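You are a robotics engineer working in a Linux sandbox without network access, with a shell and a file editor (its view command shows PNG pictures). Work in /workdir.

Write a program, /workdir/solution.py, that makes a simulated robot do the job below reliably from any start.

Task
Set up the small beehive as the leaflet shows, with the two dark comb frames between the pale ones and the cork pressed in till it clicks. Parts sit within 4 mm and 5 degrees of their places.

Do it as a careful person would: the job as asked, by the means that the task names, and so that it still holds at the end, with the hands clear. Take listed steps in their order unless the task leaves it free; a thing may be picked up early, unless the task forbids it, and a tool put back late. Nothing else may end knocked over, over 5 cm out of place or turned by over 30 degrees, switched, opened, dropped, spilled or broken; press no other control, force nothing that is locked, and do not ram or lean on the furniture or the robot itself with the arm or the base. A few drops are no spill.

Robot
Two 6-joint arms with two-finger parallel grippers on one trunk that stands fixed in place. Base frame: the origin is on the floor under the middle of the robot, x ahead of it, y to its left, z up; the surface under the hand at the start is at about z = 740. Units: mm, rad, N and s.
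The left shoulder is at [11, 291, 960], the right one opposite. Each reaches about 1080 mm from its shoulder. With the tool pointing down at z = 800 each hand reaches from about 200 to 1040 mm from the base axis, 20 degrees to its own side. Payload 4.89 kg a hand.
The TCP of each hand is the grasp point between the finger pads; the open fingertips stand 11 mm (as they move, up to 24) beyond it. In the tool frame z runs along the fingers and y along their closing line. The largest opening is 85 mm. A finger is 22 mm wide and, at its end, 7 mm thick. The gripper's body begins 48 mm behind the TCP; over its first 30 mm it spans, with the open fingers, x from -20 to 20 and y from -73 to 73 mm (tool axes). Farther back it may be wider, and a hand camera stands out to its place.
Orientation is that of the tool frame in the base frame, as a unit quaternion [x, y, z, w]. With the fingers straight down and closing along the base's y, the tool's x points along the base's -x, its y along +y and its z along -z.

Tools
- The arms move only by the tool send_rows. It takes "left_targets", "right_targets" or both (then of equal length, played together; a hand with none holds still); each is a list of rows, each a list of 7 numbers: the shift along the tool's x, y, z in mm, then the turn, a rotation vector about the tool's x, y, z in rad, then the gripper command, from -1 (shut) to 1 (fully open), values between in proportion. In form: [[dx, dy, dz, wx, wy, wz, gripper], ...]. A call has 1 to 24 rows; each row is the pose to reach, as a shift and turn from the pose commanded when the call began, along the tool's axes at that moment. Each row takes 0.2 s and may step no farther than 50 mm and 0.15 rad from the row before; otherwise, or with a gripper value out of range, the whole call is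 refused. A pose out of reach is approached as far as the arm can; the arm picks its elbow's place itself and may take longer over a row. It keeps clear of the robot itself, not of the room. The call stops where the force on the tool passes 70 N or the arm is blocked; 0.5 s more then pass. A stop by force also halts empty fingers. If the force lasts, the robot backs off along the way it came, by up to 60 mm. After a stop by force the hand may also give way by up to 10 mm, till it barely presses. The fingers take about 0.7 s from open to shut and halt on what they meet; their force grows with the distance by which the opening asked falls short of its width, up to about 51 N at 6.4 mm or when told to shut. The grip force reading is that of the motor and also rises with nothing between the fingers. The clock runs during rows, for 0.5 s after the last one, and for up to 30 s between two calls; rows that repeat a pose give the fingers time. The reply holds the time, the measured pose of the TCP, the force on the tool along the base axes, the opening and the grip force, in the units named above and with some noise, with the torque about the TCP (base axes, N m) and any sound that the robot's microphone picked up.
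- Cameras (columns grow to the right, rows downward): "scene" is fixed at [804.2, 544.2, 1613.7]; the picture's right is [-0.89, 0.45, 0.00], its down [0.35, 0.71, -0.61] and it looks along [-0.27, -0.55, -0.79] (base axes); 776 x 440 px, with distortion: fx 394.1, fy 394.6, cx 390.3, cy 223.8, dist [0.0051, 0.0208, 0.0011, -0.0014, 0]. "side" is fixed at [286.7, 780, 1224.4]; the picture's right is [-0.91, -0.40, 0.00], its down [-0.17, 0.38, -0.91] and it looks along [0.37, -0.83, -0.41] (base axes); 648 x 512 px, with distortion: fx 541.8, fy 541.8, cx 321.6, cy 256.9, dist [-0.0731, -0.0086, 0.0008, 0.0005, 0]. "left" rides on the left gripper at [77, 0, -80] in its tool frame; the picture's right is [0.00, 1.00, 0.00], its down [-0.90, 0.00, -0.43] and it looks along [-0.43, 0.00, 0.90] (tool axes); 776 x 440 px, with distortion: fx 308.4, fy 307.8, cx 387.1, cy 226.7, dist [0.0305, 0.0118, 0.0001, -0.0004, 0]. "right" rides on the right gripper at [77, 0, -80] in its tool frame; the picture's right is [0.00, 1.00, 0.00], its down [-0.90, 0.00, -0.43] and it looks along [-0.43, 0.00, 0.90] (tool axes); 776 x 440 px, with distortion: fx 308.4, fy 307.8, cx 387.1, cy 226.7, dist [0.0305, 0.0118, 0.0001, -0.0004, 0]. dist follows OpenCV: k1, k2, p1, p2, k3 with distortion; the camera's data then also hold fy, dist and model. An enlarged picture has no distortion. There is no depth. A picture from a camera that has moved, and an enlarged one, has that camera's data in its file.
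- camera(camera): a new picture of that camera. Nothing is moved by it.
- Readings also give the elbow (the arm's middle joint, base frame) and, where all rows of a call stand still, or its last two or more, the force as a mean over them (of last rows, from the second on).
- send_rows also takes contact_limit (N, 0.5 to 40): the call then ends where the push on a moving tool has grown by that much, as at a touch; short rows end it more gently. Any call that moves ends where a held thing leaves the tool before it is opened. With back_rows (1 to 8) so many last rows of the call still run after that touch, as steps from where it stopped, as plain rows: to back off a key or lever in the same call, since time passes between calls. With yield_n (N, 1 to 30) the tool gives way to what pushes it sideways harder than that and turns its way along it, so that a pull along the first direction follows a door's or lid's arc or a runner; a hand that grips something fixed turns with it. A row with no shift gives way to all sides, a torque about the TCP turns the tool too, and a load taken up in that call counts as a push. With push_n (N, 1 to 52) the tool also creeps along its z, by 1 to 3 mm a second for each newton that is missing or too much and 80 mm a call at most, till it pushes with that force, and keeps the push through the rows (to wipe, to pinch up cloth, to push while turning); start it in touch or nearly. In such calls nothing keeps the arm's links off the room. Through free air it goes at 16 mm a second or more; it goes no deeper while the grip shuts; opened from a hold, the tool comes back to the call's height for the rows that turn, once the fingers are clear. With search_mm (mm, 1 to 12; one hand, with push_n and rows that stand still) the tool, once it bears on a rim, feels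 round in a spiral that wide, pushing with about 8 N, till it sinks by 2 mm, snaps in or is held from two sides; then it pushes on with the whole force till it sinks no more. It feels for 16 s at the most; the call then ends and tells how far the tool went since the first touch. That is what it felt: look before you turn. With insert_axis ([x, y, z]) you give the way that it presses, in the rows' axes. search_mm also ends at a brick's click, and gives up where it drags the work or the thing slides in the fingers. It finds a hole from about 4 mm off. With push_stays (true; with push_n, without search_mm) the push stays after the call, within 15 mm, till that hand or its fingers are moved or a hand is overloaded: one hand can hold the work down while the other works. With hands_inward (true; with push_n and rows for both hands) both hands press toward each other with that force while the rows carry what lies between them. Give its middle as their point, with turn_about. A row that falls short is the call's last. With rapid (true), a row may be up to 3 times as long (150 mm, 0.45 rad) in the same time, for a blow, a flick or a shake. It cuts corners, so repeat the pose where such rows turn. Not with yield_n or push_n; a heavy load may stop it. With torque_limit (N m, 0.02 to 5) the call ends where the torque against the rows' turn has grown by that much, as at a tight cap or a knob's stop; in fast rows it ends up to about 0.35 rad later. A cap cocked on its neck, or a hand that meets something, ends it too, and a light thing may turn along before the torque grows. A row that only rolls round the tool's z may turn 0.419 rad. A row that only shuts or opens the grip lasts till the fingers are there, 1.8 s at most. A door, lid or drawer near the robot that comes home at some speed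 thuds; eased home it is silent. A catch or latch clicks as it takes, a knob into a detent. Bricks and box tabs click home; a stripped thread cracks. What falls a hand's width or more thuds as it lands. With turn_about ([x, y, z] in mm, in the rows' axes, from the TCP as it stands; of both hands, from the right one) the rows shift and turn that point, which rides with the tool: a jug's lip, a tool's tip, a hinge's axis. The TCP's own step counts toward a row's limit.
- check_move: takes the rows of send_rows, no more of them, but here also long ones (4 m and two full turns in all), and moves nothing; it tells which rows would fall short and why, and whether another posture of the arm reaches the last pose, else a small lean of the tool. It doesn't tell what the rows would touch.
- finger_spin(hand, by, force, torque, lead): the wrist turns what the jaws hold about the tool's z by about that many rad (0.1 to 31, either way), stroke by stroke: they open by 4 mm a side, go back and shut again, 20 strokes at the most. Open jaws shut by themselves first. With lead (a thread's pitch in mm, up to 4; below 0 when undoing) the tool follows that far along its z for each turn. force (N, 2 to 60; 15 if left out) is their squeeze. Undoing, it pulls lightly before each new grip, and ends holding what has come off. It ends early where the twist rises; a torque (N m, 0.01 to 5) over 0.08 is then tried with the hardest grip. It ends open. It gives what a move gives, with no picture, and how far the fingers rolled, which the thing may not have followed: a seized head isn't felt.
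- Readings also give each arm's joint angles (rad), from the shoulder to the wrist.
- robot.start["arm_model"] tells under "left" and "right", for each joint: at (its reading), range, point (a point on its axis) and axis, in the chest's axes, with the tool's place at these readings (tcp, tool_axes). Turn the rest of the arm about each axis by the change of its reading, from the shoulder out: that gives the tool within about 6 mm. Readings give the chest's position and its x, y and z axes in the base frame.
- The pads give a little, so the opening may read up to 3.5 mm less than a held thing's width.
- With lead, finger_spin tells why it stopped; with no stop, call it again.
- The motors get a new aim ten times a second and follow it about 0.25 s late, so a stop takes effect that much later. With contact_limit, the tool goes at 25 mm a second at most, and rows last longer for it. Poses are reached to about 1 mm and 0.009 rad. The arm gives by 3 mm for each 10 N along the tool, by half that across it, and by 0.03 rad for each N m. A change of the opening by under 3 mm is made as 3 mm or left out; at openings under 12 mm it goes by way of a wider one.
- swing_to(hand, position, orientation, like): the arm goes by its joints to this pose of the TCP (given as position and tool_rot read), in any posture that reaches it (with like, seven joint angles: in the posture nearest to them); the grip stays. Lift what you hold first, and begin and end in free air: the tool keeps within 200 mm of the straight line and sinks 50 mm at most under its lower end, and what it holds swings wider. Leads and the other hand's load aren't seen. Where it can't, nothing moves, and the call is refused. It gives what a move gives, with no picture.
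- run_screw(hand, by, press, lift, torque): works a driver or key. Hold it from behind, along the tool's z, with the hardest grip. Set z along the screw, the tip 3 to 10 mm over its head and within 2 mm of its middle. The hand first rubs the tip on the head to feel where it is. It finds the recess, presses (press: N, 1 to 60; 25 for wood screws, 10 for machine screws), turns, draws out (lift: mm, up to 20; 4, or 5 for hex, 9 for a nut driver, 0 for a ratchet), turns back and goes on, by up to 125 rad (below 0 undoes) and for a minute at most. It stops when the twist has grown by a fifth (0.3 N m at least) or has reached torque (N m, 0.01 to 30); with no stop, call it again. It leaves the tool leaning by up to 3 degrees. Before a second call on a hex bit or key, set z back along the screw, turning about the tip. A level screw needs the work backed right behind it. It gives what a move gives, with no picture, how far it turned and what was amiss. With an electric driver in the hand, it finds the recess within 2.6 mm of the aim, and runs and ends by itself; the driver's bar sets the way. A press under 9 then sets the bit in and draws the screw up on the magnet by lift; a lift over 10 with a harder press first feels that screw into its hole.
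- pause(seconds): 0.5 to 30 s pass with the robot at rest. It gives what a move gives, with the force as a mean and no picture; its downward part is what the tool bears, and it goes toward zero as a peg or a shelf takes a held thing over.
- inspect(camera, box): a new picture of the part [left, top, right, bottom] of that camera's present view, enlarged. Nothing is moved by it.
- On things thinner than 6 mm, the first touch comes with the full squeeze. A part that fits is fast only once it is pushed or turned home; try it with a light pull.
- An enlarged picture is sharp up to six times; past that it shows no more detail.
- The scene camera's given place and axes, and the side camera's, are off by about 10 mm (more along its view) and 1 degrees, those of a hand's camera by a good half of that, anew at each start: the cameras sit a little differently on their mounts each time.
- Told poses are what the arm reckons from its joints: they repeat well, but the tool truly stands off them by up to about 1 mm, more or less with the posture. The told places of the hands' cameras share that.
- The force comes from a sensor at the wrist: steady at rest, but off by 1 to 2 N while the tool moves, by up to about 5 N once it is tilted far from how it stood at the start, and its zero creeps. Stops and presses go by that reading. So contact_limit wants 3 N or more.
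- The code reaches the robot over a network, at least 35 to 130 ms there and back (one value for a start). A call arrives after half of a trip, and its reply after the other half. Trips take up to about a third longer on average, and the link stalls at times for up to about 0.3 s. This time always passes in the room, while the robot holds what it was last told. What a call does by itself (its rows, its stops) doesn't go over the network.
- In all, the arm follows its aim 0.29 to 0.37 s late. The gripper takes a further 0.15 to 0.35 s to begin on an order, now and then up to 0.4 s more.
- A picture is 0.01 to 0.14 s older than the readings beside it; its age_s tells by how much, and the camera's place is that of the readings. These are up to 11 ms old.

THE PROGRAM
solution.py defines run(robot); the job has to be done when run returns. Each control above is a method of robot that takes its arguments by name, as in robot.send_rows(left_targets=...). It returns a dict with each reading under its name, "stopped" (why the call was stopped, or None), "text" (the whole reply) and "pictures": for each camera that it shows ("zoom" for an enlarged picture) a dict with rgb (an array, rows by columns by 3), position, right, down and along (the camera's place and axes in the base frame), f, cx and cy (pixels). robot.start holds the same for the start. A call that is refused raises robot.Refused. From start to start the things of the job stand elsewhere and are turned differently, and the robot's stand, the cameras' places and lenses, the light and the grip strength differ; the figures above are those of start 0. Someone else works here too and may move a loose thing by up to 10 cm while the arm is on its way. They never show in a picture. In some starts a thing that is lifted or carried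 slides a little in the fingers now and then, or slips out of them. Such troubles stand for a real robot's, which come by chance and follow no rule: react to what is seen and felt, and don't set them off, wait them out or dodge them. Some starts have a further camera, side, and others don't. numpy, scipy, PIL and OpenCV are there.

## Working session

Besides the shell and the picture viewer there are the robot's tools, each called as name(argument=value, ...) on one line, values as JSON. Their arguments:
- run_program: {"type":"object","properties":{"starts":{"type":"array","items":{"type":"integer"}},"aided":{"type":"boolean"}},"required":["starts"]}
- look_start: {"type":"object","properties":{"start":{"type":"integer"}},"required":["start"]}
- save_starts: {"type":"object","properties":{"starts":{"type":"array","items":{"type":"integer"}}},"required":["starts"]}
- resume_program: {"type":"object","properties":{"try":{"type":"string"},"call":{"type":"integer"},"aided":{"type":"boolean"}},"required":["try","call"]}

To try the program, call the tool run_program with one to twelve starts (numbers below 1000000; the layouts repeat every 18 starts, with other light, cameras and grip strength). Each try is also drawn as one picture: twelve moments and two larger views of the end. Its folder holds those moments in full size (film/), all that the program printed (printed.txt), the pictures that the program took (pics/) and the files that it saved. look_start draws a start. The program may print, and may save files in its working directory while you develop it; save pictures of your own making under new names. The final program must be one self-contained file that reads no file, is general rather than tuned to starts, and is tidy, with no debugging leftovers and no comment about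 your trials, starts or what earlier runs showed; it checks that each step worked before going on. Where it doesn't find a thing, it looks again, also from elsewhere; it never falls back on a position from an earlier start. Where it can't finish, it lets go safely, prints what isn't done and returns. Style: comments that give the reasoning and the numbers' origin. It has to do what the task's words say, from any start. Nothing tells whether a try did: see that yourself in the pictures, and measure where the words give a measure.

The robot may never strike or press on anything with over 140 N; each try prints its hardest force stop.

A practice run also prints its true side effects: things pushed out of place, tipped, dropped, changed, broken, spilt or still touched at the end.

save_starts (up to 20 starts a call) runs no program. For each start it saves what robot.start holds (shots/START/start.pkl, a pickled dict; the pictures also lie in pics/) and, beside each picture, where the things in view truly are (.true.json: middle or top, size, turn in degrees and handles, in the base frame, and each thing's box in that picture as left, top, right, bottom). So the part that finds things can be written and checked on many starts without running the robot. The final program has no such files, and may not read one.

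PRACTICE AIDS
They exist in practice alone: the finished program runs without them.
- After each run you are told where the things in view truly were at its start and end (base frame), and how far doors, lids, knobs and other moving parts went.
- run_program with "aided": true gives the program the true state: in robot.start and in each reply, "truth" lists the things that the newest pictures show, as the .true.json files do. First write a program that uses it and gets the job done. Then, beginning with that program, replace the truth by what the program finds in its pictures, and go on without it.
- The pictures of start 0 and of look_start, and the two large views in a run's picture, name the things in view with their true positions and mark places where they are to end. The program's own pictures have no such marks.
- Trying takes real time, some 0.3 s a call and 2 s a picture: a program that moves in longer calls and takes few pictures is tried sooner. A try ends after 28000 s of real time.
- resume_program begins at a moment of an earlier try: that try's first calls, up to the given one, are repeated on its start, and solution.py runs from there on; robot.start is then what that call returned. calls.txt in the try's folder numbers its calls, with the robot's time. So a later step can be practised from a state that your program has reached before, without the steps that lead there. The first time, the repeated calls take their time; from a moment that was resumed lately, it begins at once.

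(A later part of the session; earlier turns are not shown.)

View /workdir/pics/a.png

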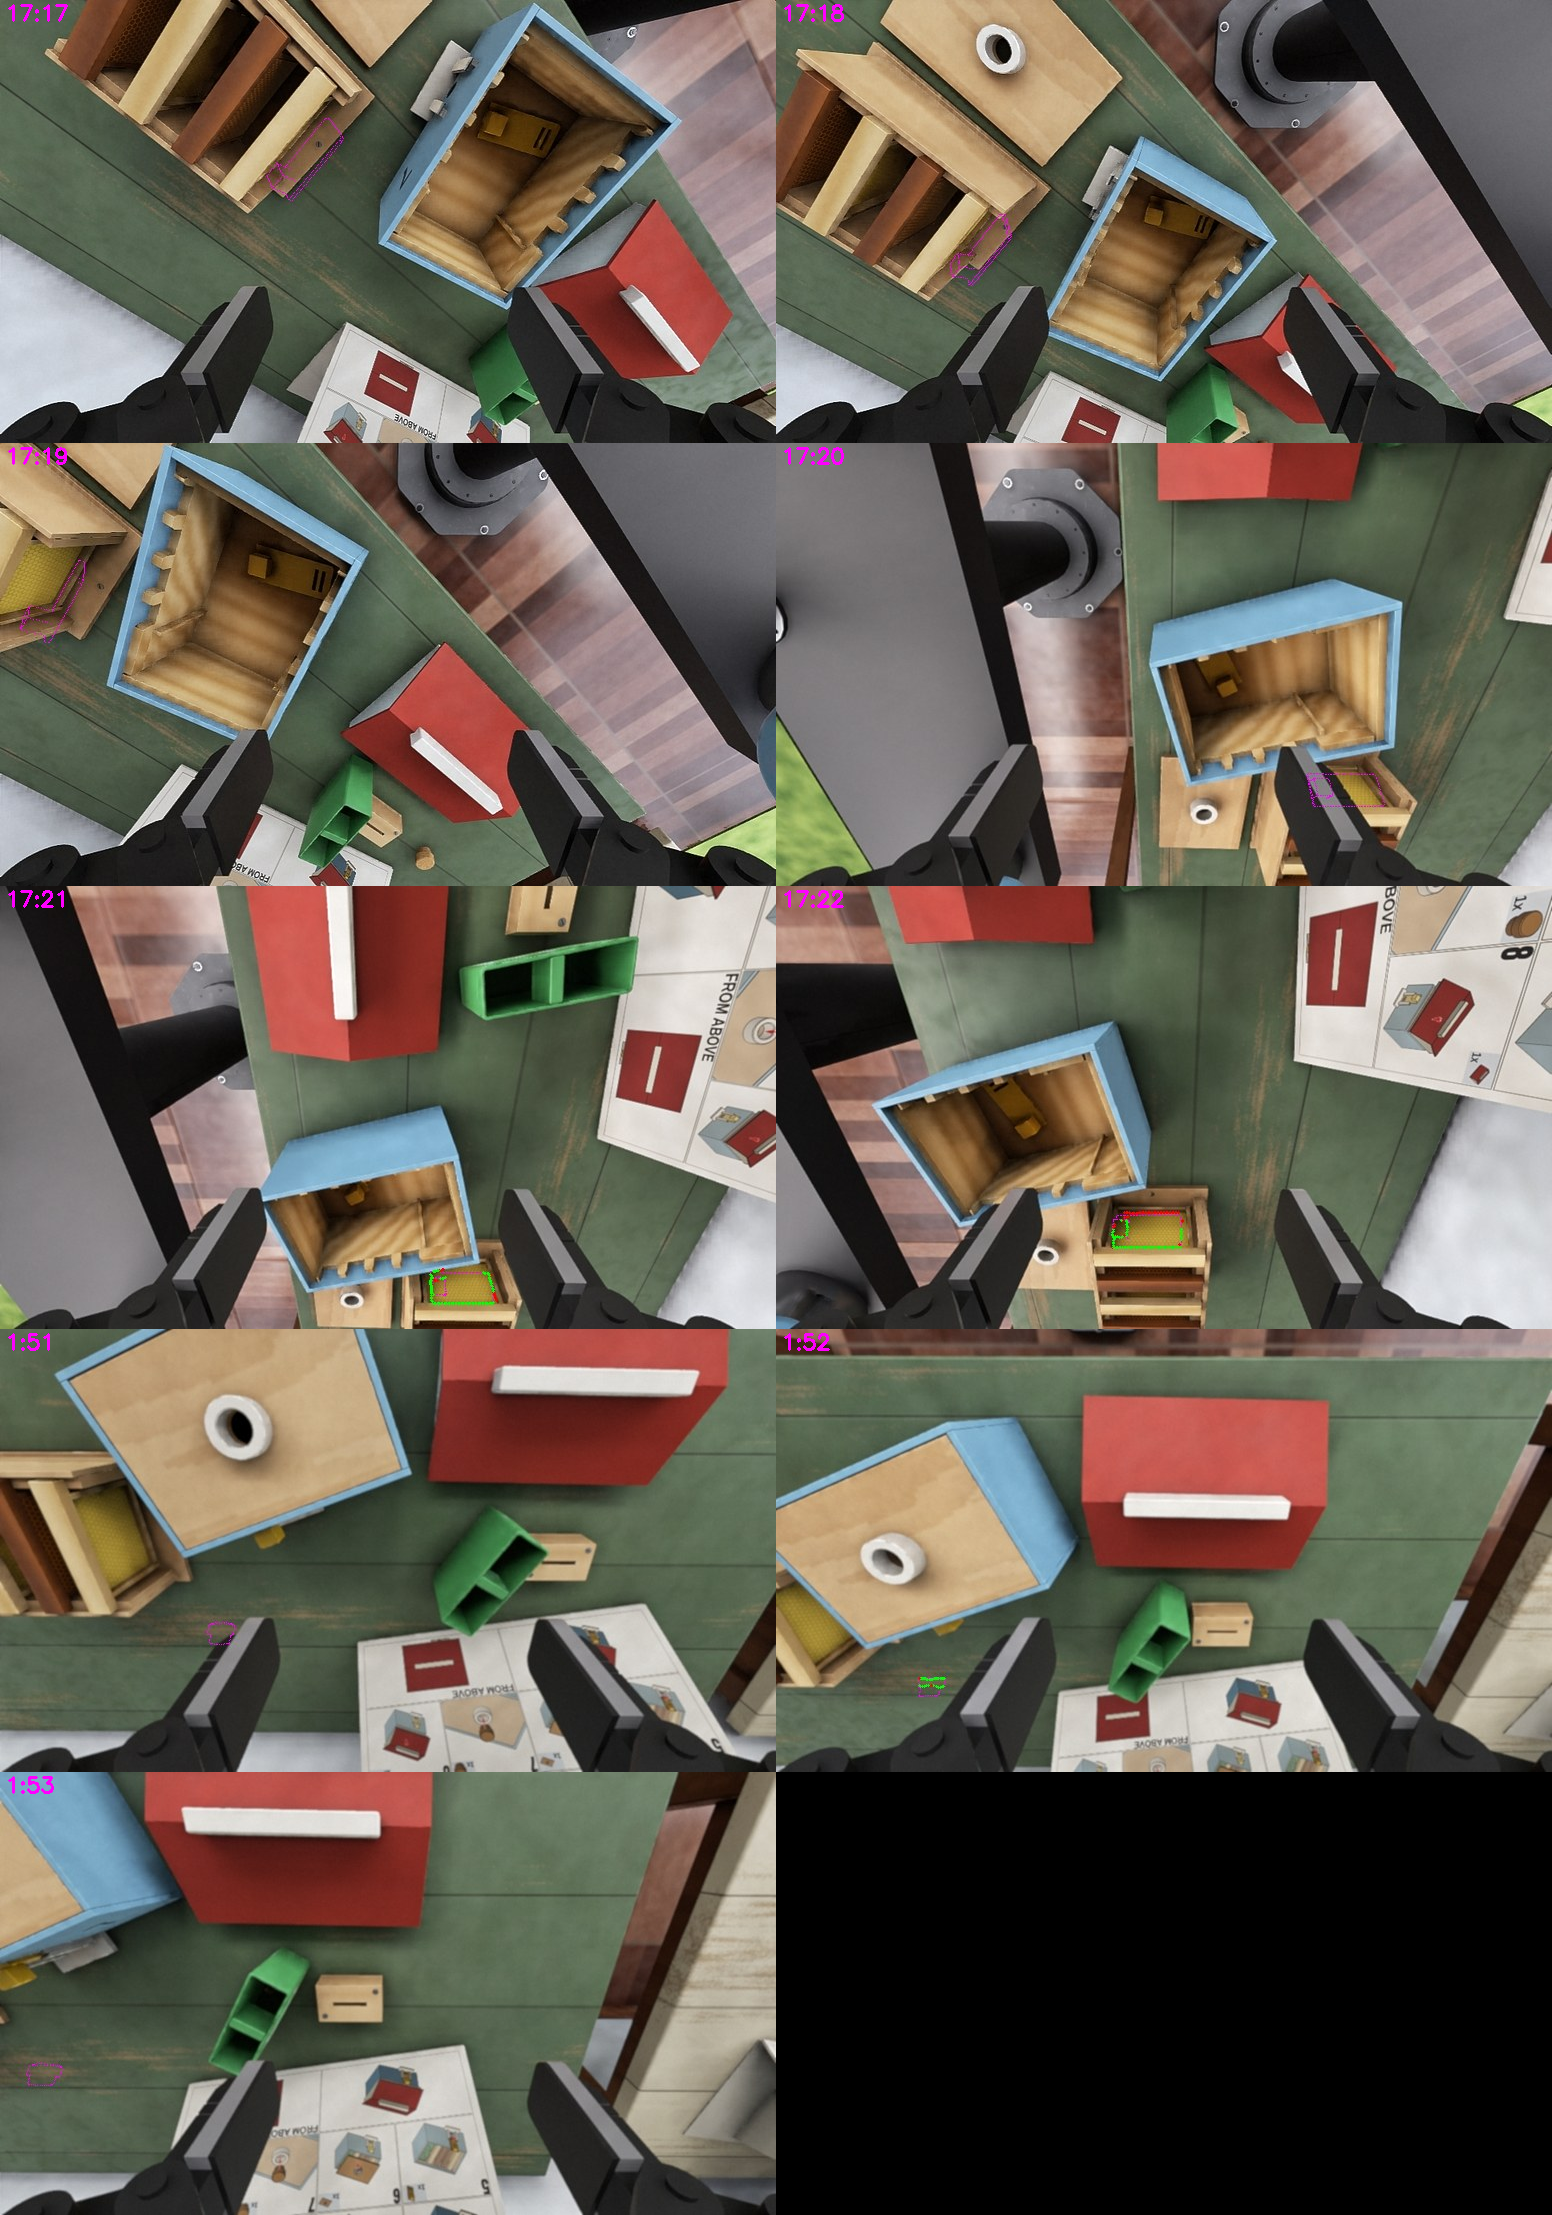

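```bash
cd /workdir && cat dev/build.sh && wc -l src/* && cat src/00_head.py src/10_geometry.py src/20_models.py
```

```text
#!/bin/bash
# usage: build.sh [final | extra.py ...]
cd /workdir
if [ "$1" = final ]; then cat src/*.py > solution.py; else cat src/*.py dev/hooks.py "$@" > solution.py; fi
python3 -c "import ast;ast.parse(open('solution.py').read())"; wc -l solution.py
    22 src/00_head.py
   139 src/10_geometry.py
   153 src/20_models.py
   319 src/30_vision.py
   249 src/35_hunt.py
   209 src/40_motion.py
   305 src/50_scene.py
   175 src/55_parts.py
   700 src/60_task.py
  2271 total
"""Set up the small beehive as its leaflet shows.

The order is the leaflet's: the pale frames into the outer notches, the dark ones between them,
the feeder into its bay, the gate down its guides, the crown board, the cork, the roof.

The parts fit with about 1 mm of play, while the hand cameras are told only to about 6 mm. So
each hand first calibrates its camera on the hive box. From then on every place comes from
fitting a model of the part to the edges in a fresh picture: before each grasp, in the fingers,
before each placing, and once more after letting go.
"""

from contextlib import contextmanager
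from copy import copy
from functools import lru_cache
from itertools import chain, islice, permutations, product

import cv2
import numpy as np
from numpy.linalg import inv, norm
from scipy.spatial import ConvexHull, KDTree
from scipy.spatial.transform import Rotation

# ---------------------------------------------------------------------------
# Geometry. A pose is a 4 x 4 matrix; lengths are in mm, angles in rad.
# ---------------------------------------------------------------------------

DEG = np.pi / 180
UP = np.array([0.0, 0.0, 1.0])


def shift(x=0.0, y=0.0, z=0.0):
    pose = np.eye(4)
    pose[:3, 3] = x, y, z
    return pose


def turn(x=0.0, y=0.0, z=0.0):
    """The pose that turns by this rotation vector."""
    pose = np.eye(4)
    pose[:3, :3] = cv2.Rodrigues(np.array([x, y, z], float))[0]
    return pose


def rotvec(pose):
    return Rotation.from_matrix(pose[:3, :3]).as_rotvec()


def place(pose, points):
    return np.asarray(points, float) @ pose[:3, :3].T + pose[:3, 3]


def heading(pose):
    return np.arctan2(pose[1, 0], pose[0, 0])


def gap(a, b):
    """How far two poses lie apart: (mm, rad)."""
    between = inv(a) @ b
    return norm(between[:3, 3]), norm(rotvec(between))


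class Solid:
    """A convex piece of one colour. Its edges are used for fitting only if it is `traced`."""

    def __init__(self, corners, colour=None, traced=True):
        self.corners = np.array(corners, float)
        self.colour, self.traced = colour, traced and colour is not None
        hull = ConvexHull(self.corners)
        self.planes = np.unique(hull.equations.round(5), axis=0)
        self.edges = []
        for i, others in enumerate(hull.neighbors):
            for j in others[others > i]:
                normals = hull.equations[[i, j], :3]
                if normals[0] @ normals[1] < 0.9999:
                    ends = np.intersect1d(hull.simplices[i], hull.simplices[j])
                    self.edges.append((*self.corners[ends], *normals))

    def distance(self, points):
        """Signed distance: exact before a face, a little short before an edge."""
        return (points @ self.planes[:, :3].T + self.planes[:, 3]).max(-1)

    def hides(self, points, eye):
        """Which of the points lie behind this piece for the eye."""
        outside = points @ self.planes[:, :3].T + self.planes[:, 3] + 0.05
        rate = (eye - points) @ self.planes[:, :3].T
        crossing = -outside / np.where(abs(rate) < 1e-9, 1e-9, rate)
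        enter = np.where(rate < 0, crossing, 0).max(1).clip(0)
        leave = np.where(rate >= 0, crossing, 1).min(1).clip(None, 1)
        return enter < leave


def block(xs, ys, zs, colour=None, traced=True):
    """A cuboid; a single number stands for that half size about zero."""
    spans = [(-s, s) if np.isscalar(s) else s for s in (xs, ys, zs)]
    return Solid(list(product(*spans)), colour, traced)


def rounded(xs, ys, zs, radius, colour):
    """A cuboid with rounded edges."""
    ball = np.array([d / norm(d) for d in np.array(list(product((-1, 0, 1), repeat=3))) if d.any()])
    core = np.array(list(product(*[(low + radius, high - radius) for low, high in (xs, ys, zs)])))
    return Solid((core[:, None] + radius * ball).reshape(-1, 3), colour)


def lathed(profile, colour=None, traced=True):
    """A round piece about the z axis, through these (radius, z)."""
    angles = np.arange(32) * np.pi / 16
    return Solid([(r * np.cos(a), r * np.sin(a), z) for a in angles for r, z in profile],
                 colour, traced)


def drum(radius, zs, colour=None, traced=True):
    return lathed([(radius, z) for z in zs], colour, traced)


class Model:
    """A rigid thing made of convex pieces, with points spread along its edges.

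    A short edge gets up to `least` points, so that a bar's ends count beside its long sides.
    `decals` are thin pieces that stand for holes and openings when the thing is drawn.
    """

    def __init__(self, solids, spacing, decals=(), least=1):
        self.solids, self.decals = solids, list(decals)
        self.corners = np.vstack([s.corners for s in solids])
        self.low, self.high = self.corners.min(0), self.corners.max(0)
        self.middle = (self.low + self.high) / 2
        self.radius = norm(self.corners - self.middle, axis=1).max()
        rows, colours = [], []
        for solid in solids + self.decals:
            for a, b, n1, n2 in solid.edges if solid.traced else ():
                count = max(int(norm(b - a) / spacing), min(least, int(norm(b - a) / 1.2) + 1))
                for t in (np.arange(count) + 0.5) / count:
                    rows.append((a + t * (b - a), (b - a) / norm(b - a), n1, n2))
                    colours.append(solid.colour)
        rows = np.array(rows).reshape(-1, 4, 3)
        # Where another piece carries on flush with a face, there is no edge to be seen.
        points, n1, n2 = rows[:, 0], rows[:, 2], rows[:, 3]
        real = ((self.distance(points + 0.3 * n1 - 0.1 * n2) > 0)
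                & (self.distance(points + 0.3 * n2 - 0.1 * n1) > 0))
        self.points, self.tangents, self.n1, self.n2 = rows[real].transpose(1, 0, 2)
        self.colours = np.array(colours)[real]

    def distance(self, points):
        return np.min([s.distance(points) for s in self.solids], axis=0)

    def hides(self, points, eye):
        return np.any([s.hides(points, eye) for s in self.solids], axis=0)

    def visible(self, eye):
        """(edge points in sight, which of them lie on the outline of their piece)."""
        sight = (eye - self.points) / norm(eye - self.points, axis=1, keepdims=True)
        facing1, facing2 = (self.n1 * sight).sum(1), (self.n2 * sight).sum(1)
        outline = (facing1 > 0) != (facing2 > 0)
        # Beside a face seen at a grazing angle, a crease can't be told from the outline.
        crease = (np.minimum(facing1, facing2) > 0.2) & ((self.n1 * self.n2).sum(1) < 0.9)
        index = np.flatnonzero(outline | crease)
        index = index[~self.hides(self.points[index], eye)]
        return index, outline[index]


# ---------------------------------------------------------------------------
# The things. Sizes were measured by triangulation in hand camera pictures. Each thing's
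# origin is under its middle, z up. Pieces are listed from the bottom up, as they are drawn.
# ---------------------------------------------------------------------------

TABLE_Z = 740.0

# Hive box: x runs toward the feeder bay, the entrance is on the -y side.
RIM_Z, LEDGE_Z, NOTCH_Z, FLOOR_Z = 124.0, 116.0, 100.0, 12.0
NOTCH_X = (-79.0, -43.0, -7.0, 29.0)
BAY_X, GUIDES_X, WALL_Y, GUIDES_TOP_Z = 74.0, -43.0, -79.0, 70.0


def box_model():
    pieces = [block(105, 73, (0, FLOOR_Z)), block((-83, -3), (-105, WALL_Y), (0, FLOOR_Z), 'white')]
    for xs in ((-71, -59), (-27, -15)):
        pieces.append(block(xs, (-87.5, -84), (FLOOR_Z, GUIDES_TOP_Z), 'white'))
    for xs in ((-71, -63.5), (-22.5, -15)):
        pieces.append(block(xs, (-84, WALL_Y), (FLOOR_Z, GUIDES_TOP_Z), 'white', False))
    for side in (-1, 1):
        pieces.append(block(111, sorted((73 * side, 79 * side)), (0, RIM_Z), 'blue'))
        pieces.append(block(sorted((105 * side, 111 * side)), 73, (0, RIM_Z), 'blue'))
        pieces.append(block(sorted((97 * side, 105 * side)), 73, (0, LEDGE_Z)))
        pieces.append(block(97, sorted((65 * side, 73 * side)), (0, NOTCH_Z)))
        teeth = np.r_[-97, np.add.outer(NOTCH_X, (-12, 12)).ravel(), 97].reshape(-1, 2)
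        pieces += [block(xs, sorted((65 * side, 73 * side)), (NOTCH_Z, LEDGE_Z)) for xs in teeth]
    opening = block(105, 73, (RIM_Z - 0.1, RIM_Z), 'other', False)
    return Model(pieces, 6, [opening])


def frame_model(colour, comb=None):
    """A 22 x 144 x 12 top bar along y, with 80 mm of frame hanging under it. While it hangs,
    only the bar is in sight; the rest is traced if the comb's colour is given."""
    pieces = [block(9.5, 58, (0, 80), colour if comb else 'other', bool(comb)),
              block(11, 72, (80, 92), colour)]
    return Model(pieces, 3, [block(9.6, 52, (6, 80), comb, False)] if comb else [], least=16)


def feeder_model():
    """An open 44 x 127 x 100 trough with a 12 mm bar across it. Its 3 mm walls are rounded
    above and below, draw in by 1.4 mm toward the foot, and meet in corners of 4 mm radius."""
    arc = [(np.cos(a), np.sin(a)) for a in np.linspace(0, np.pi / 2, 5)]
    section = [(-4.5, 0)] + [(2.5 * c - 3.9, 2.5 - 2.5 * s) for c, s in arc]
    section += [(side * (1.1 + c / 2) - 1.6, 99.5 + s / 2) for c, s in arc for side in (-1, 1)]
    pieces = [block(19, 60, (0, 3), 'green', False), block(19, 6, (60, 99), 'green')]
    for side in (-1, 1):
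        walls = [[(side * (22 + out), y, z) for out, z in section for y in (-59.5, 59.5)],
                 [(x, side * (63.5 + out), z) for out, z in section for x in (-18, 18)]]
        walls += [[(side * (18 + out + 4 * c), end * (59.5 + out + 4 * s), z) for c, s in arc
                   for out, z in ((-1.4, 1), (0, 99))] for end in (-1, 1)]
        for corners in walls:
            wall = Solid(corners, 'green')
            # Only its long, rounded edges are real; the others are where it joins the next.
            wall.edges = [(a, b, n1, n2) for a, b, n1, n2 in wall.edges
                          if norm(b - a) > 30 and n1 @ n2 > 0.85]
            pieces.append(wall)
    return Model(pieces, 3)


def gate_model():
    """A 40 x 4 x 88 plate, its back at y = 0, with a knob at the top and two air slits."""
    plate = Solid([(side * x, y, z) for side in (-1, 1) for y in (-4, 0)
                   for x, z in ((17, 0), (20, 3), (20, 88))], 'yellow')
    slits = [block(12, (-4, 0), (z - 2, z + 2), 'other', False) for z in (10, 17)]
    return Model([rounded((-11, 11), (-22.3, -2), (68.5, 88), 2, 'yellow'), plate], 2, slits)


def roof_model():
    slopes = [Solid([(x, side * y, z - depth) for x in (-125, 125) for depth in (0, 3)
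                     for y, z in ((0, 71), (97, 25.5))], 'red') for side in (-1, 1)]
    skirt = Solid([(x, y, z) for x in (-119, 119)
                   for y, z in ((-87, 0), (87, 0), (-87, 26), (87, 26), (0, 67))], 'white')
    return Model([skirt, *slopes, block(80, 9, (67, 92), 'white')], 5, least=14)


def leaflet_model():
    """The card leans back by 30 degrees from its lower edge, which is its x axis, onto a prop.
    Only its foot is searched for, as its top is seen against the white wall or not at all; so
    that is known to 8 mm only."""
    foot = Solid([(x, 153 * t + dy, 265 * t) for x in (-210, 210) for dy in (0, 2) for t in (0, 0.15)],
                 'white')
    rest = Solid([(x, 153 * t + dy, 265 * t) for x in (-210, 210)
                  for t, dy in ((0.15, 0), (0.15, 2), (1, -8), (1, 8))], 'any', False)
    prop = Solid([(x, y, z) for x in (-150, 150) for y, z in ((15, 0), (193, 0), (130, 200))], 'any', False)
    card = Model([prop, rest, foot], 8)
    card.middle = foot.corners.mean(0)
    return card


BOX = box_model()
PALE_FRAME, DARK_FRAME = frame_model('wood'), frame_model('brown')
FALLEN = {PALE_FRAME: frame_model('wood', 'yellow'), DARK_FRAME: frame_model('brown', 'comb')}
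FEEDER, GATE, ROOF = feeder_model(), gate_model(), roof_model()
BOARD = Model([block(104, 72, (0, 8), 'wood'), drum(22, (8, 24), 'white')], 4,
              [drum(13.4, (23.9, 24), 'other', False)])
CORK = Model([lathed([(12.5, 0), (13, 2), (13, 12.5)], 'wood'),
              lathed([(17, 12.5), (17, 24), (15.3, 26)], 'wood')], 2)
STAND = Model([block(25, 40, (0, 35), 'wood')], 4, [block(2.5, 21, (34.9, 35), 'other', False)])
# The rack's x runs across the frames; they hang 12 mm above the table.
RACK = Model([block(116, 82, (0, 6))] + [block(98, sorted((side * y, side * 79)), (0, z))
                                         for side in (-1, 1) for y, z in ((65, 92), (73, 102))], 10)
RACK_HANG_Z, RACK_PITCH = 12.0, 50.0
LEAFLET = leaflet_model()
# The wall at the table's far edge (x = 0), with the shelf that a raised wrist could meet.
WALL = Model([block((0, 100), 2000, 2500), block((-190, 0), 2000, (1410, 2500))], 10)
# The trunk and the other arm's shoulder, as the left arm has them about the chest.
TRUNK = Model([block((-200, 100), (-520, 300), (-960, 140))], 10)


def fingertips(opening):
    """How far the fingertips stand beyond the TCP: 11 mm when open and 24 when shut, as
    the fingers swing on 57.5 mm links that stand 37 mm out when open."""
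    return 11 + np.sqrt(57.5 ** 2 - (37 - (85 - opening) / 2) ** 2) - 44


@lru_cache(maxsize=None)
def hand_model(opening):
    """The gripper in its tool frame, at an opening in whole mm, without the camera."""
    half, tip = opening / 2, fingertips(opening)
    palm = Solid([(x, side * y, z) for x in (-21, 21) for side in (-1, 1)
                  for y, z in ((22, -48), (42, -85), (42, -100))])
    pieces = [palm, drum(39, (-200, -98)), block((-58, -36), 18, (-127, -82))]
    for side in (-1, 1):
        finger = [(half, tip), (half + 7, tip), (half + 12, tip - 9), (half + 12.5, tip - 38),
                  (half, tip - 38)]
        knuckle = [(half + 2, tip - 36), (half + 13, tip - 36), (half + 30, tip - 44),
                   (half + 33, tip - 53), (half + 3, tip - 50)]
        links = [(half + 4, tip - 48), (half + 33, tip - 53), (64 + opening / 9, -72), (55, -84), (8, -80)]
        for outline, width in ((finger, 11), (knuckle, 14), (links, 20)):
            pieces.append(Solid([(x, side * y, z) for x in (-width, width) for y, z in outline]))
    return Model(pieces, 10)


CAMERA_BODY = block((36, 105), 20, (-129, -74))


@lru_cache(maxsize=None)
def whole_hand(opening):
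    """The gripper with its camera, for reckoning clearances."""
    return Model(hand_model(opening).solids + [CAMERA_BODY], 10)


@lru_cache(maxsize=None)
def hand_points(opening):
    return surface_points(whole_hand(opening).solids)


def surface_points(solids, spacing=12):
    points = np.vstack([np.linspace(a, b, int(norm(b - a) / spacing) + 2)
                        for solid in solids for a, b, _, _ in solid.edges])
    return points[np.unique((points / 4).round(), axis=0, return_index=True)[1]]
```

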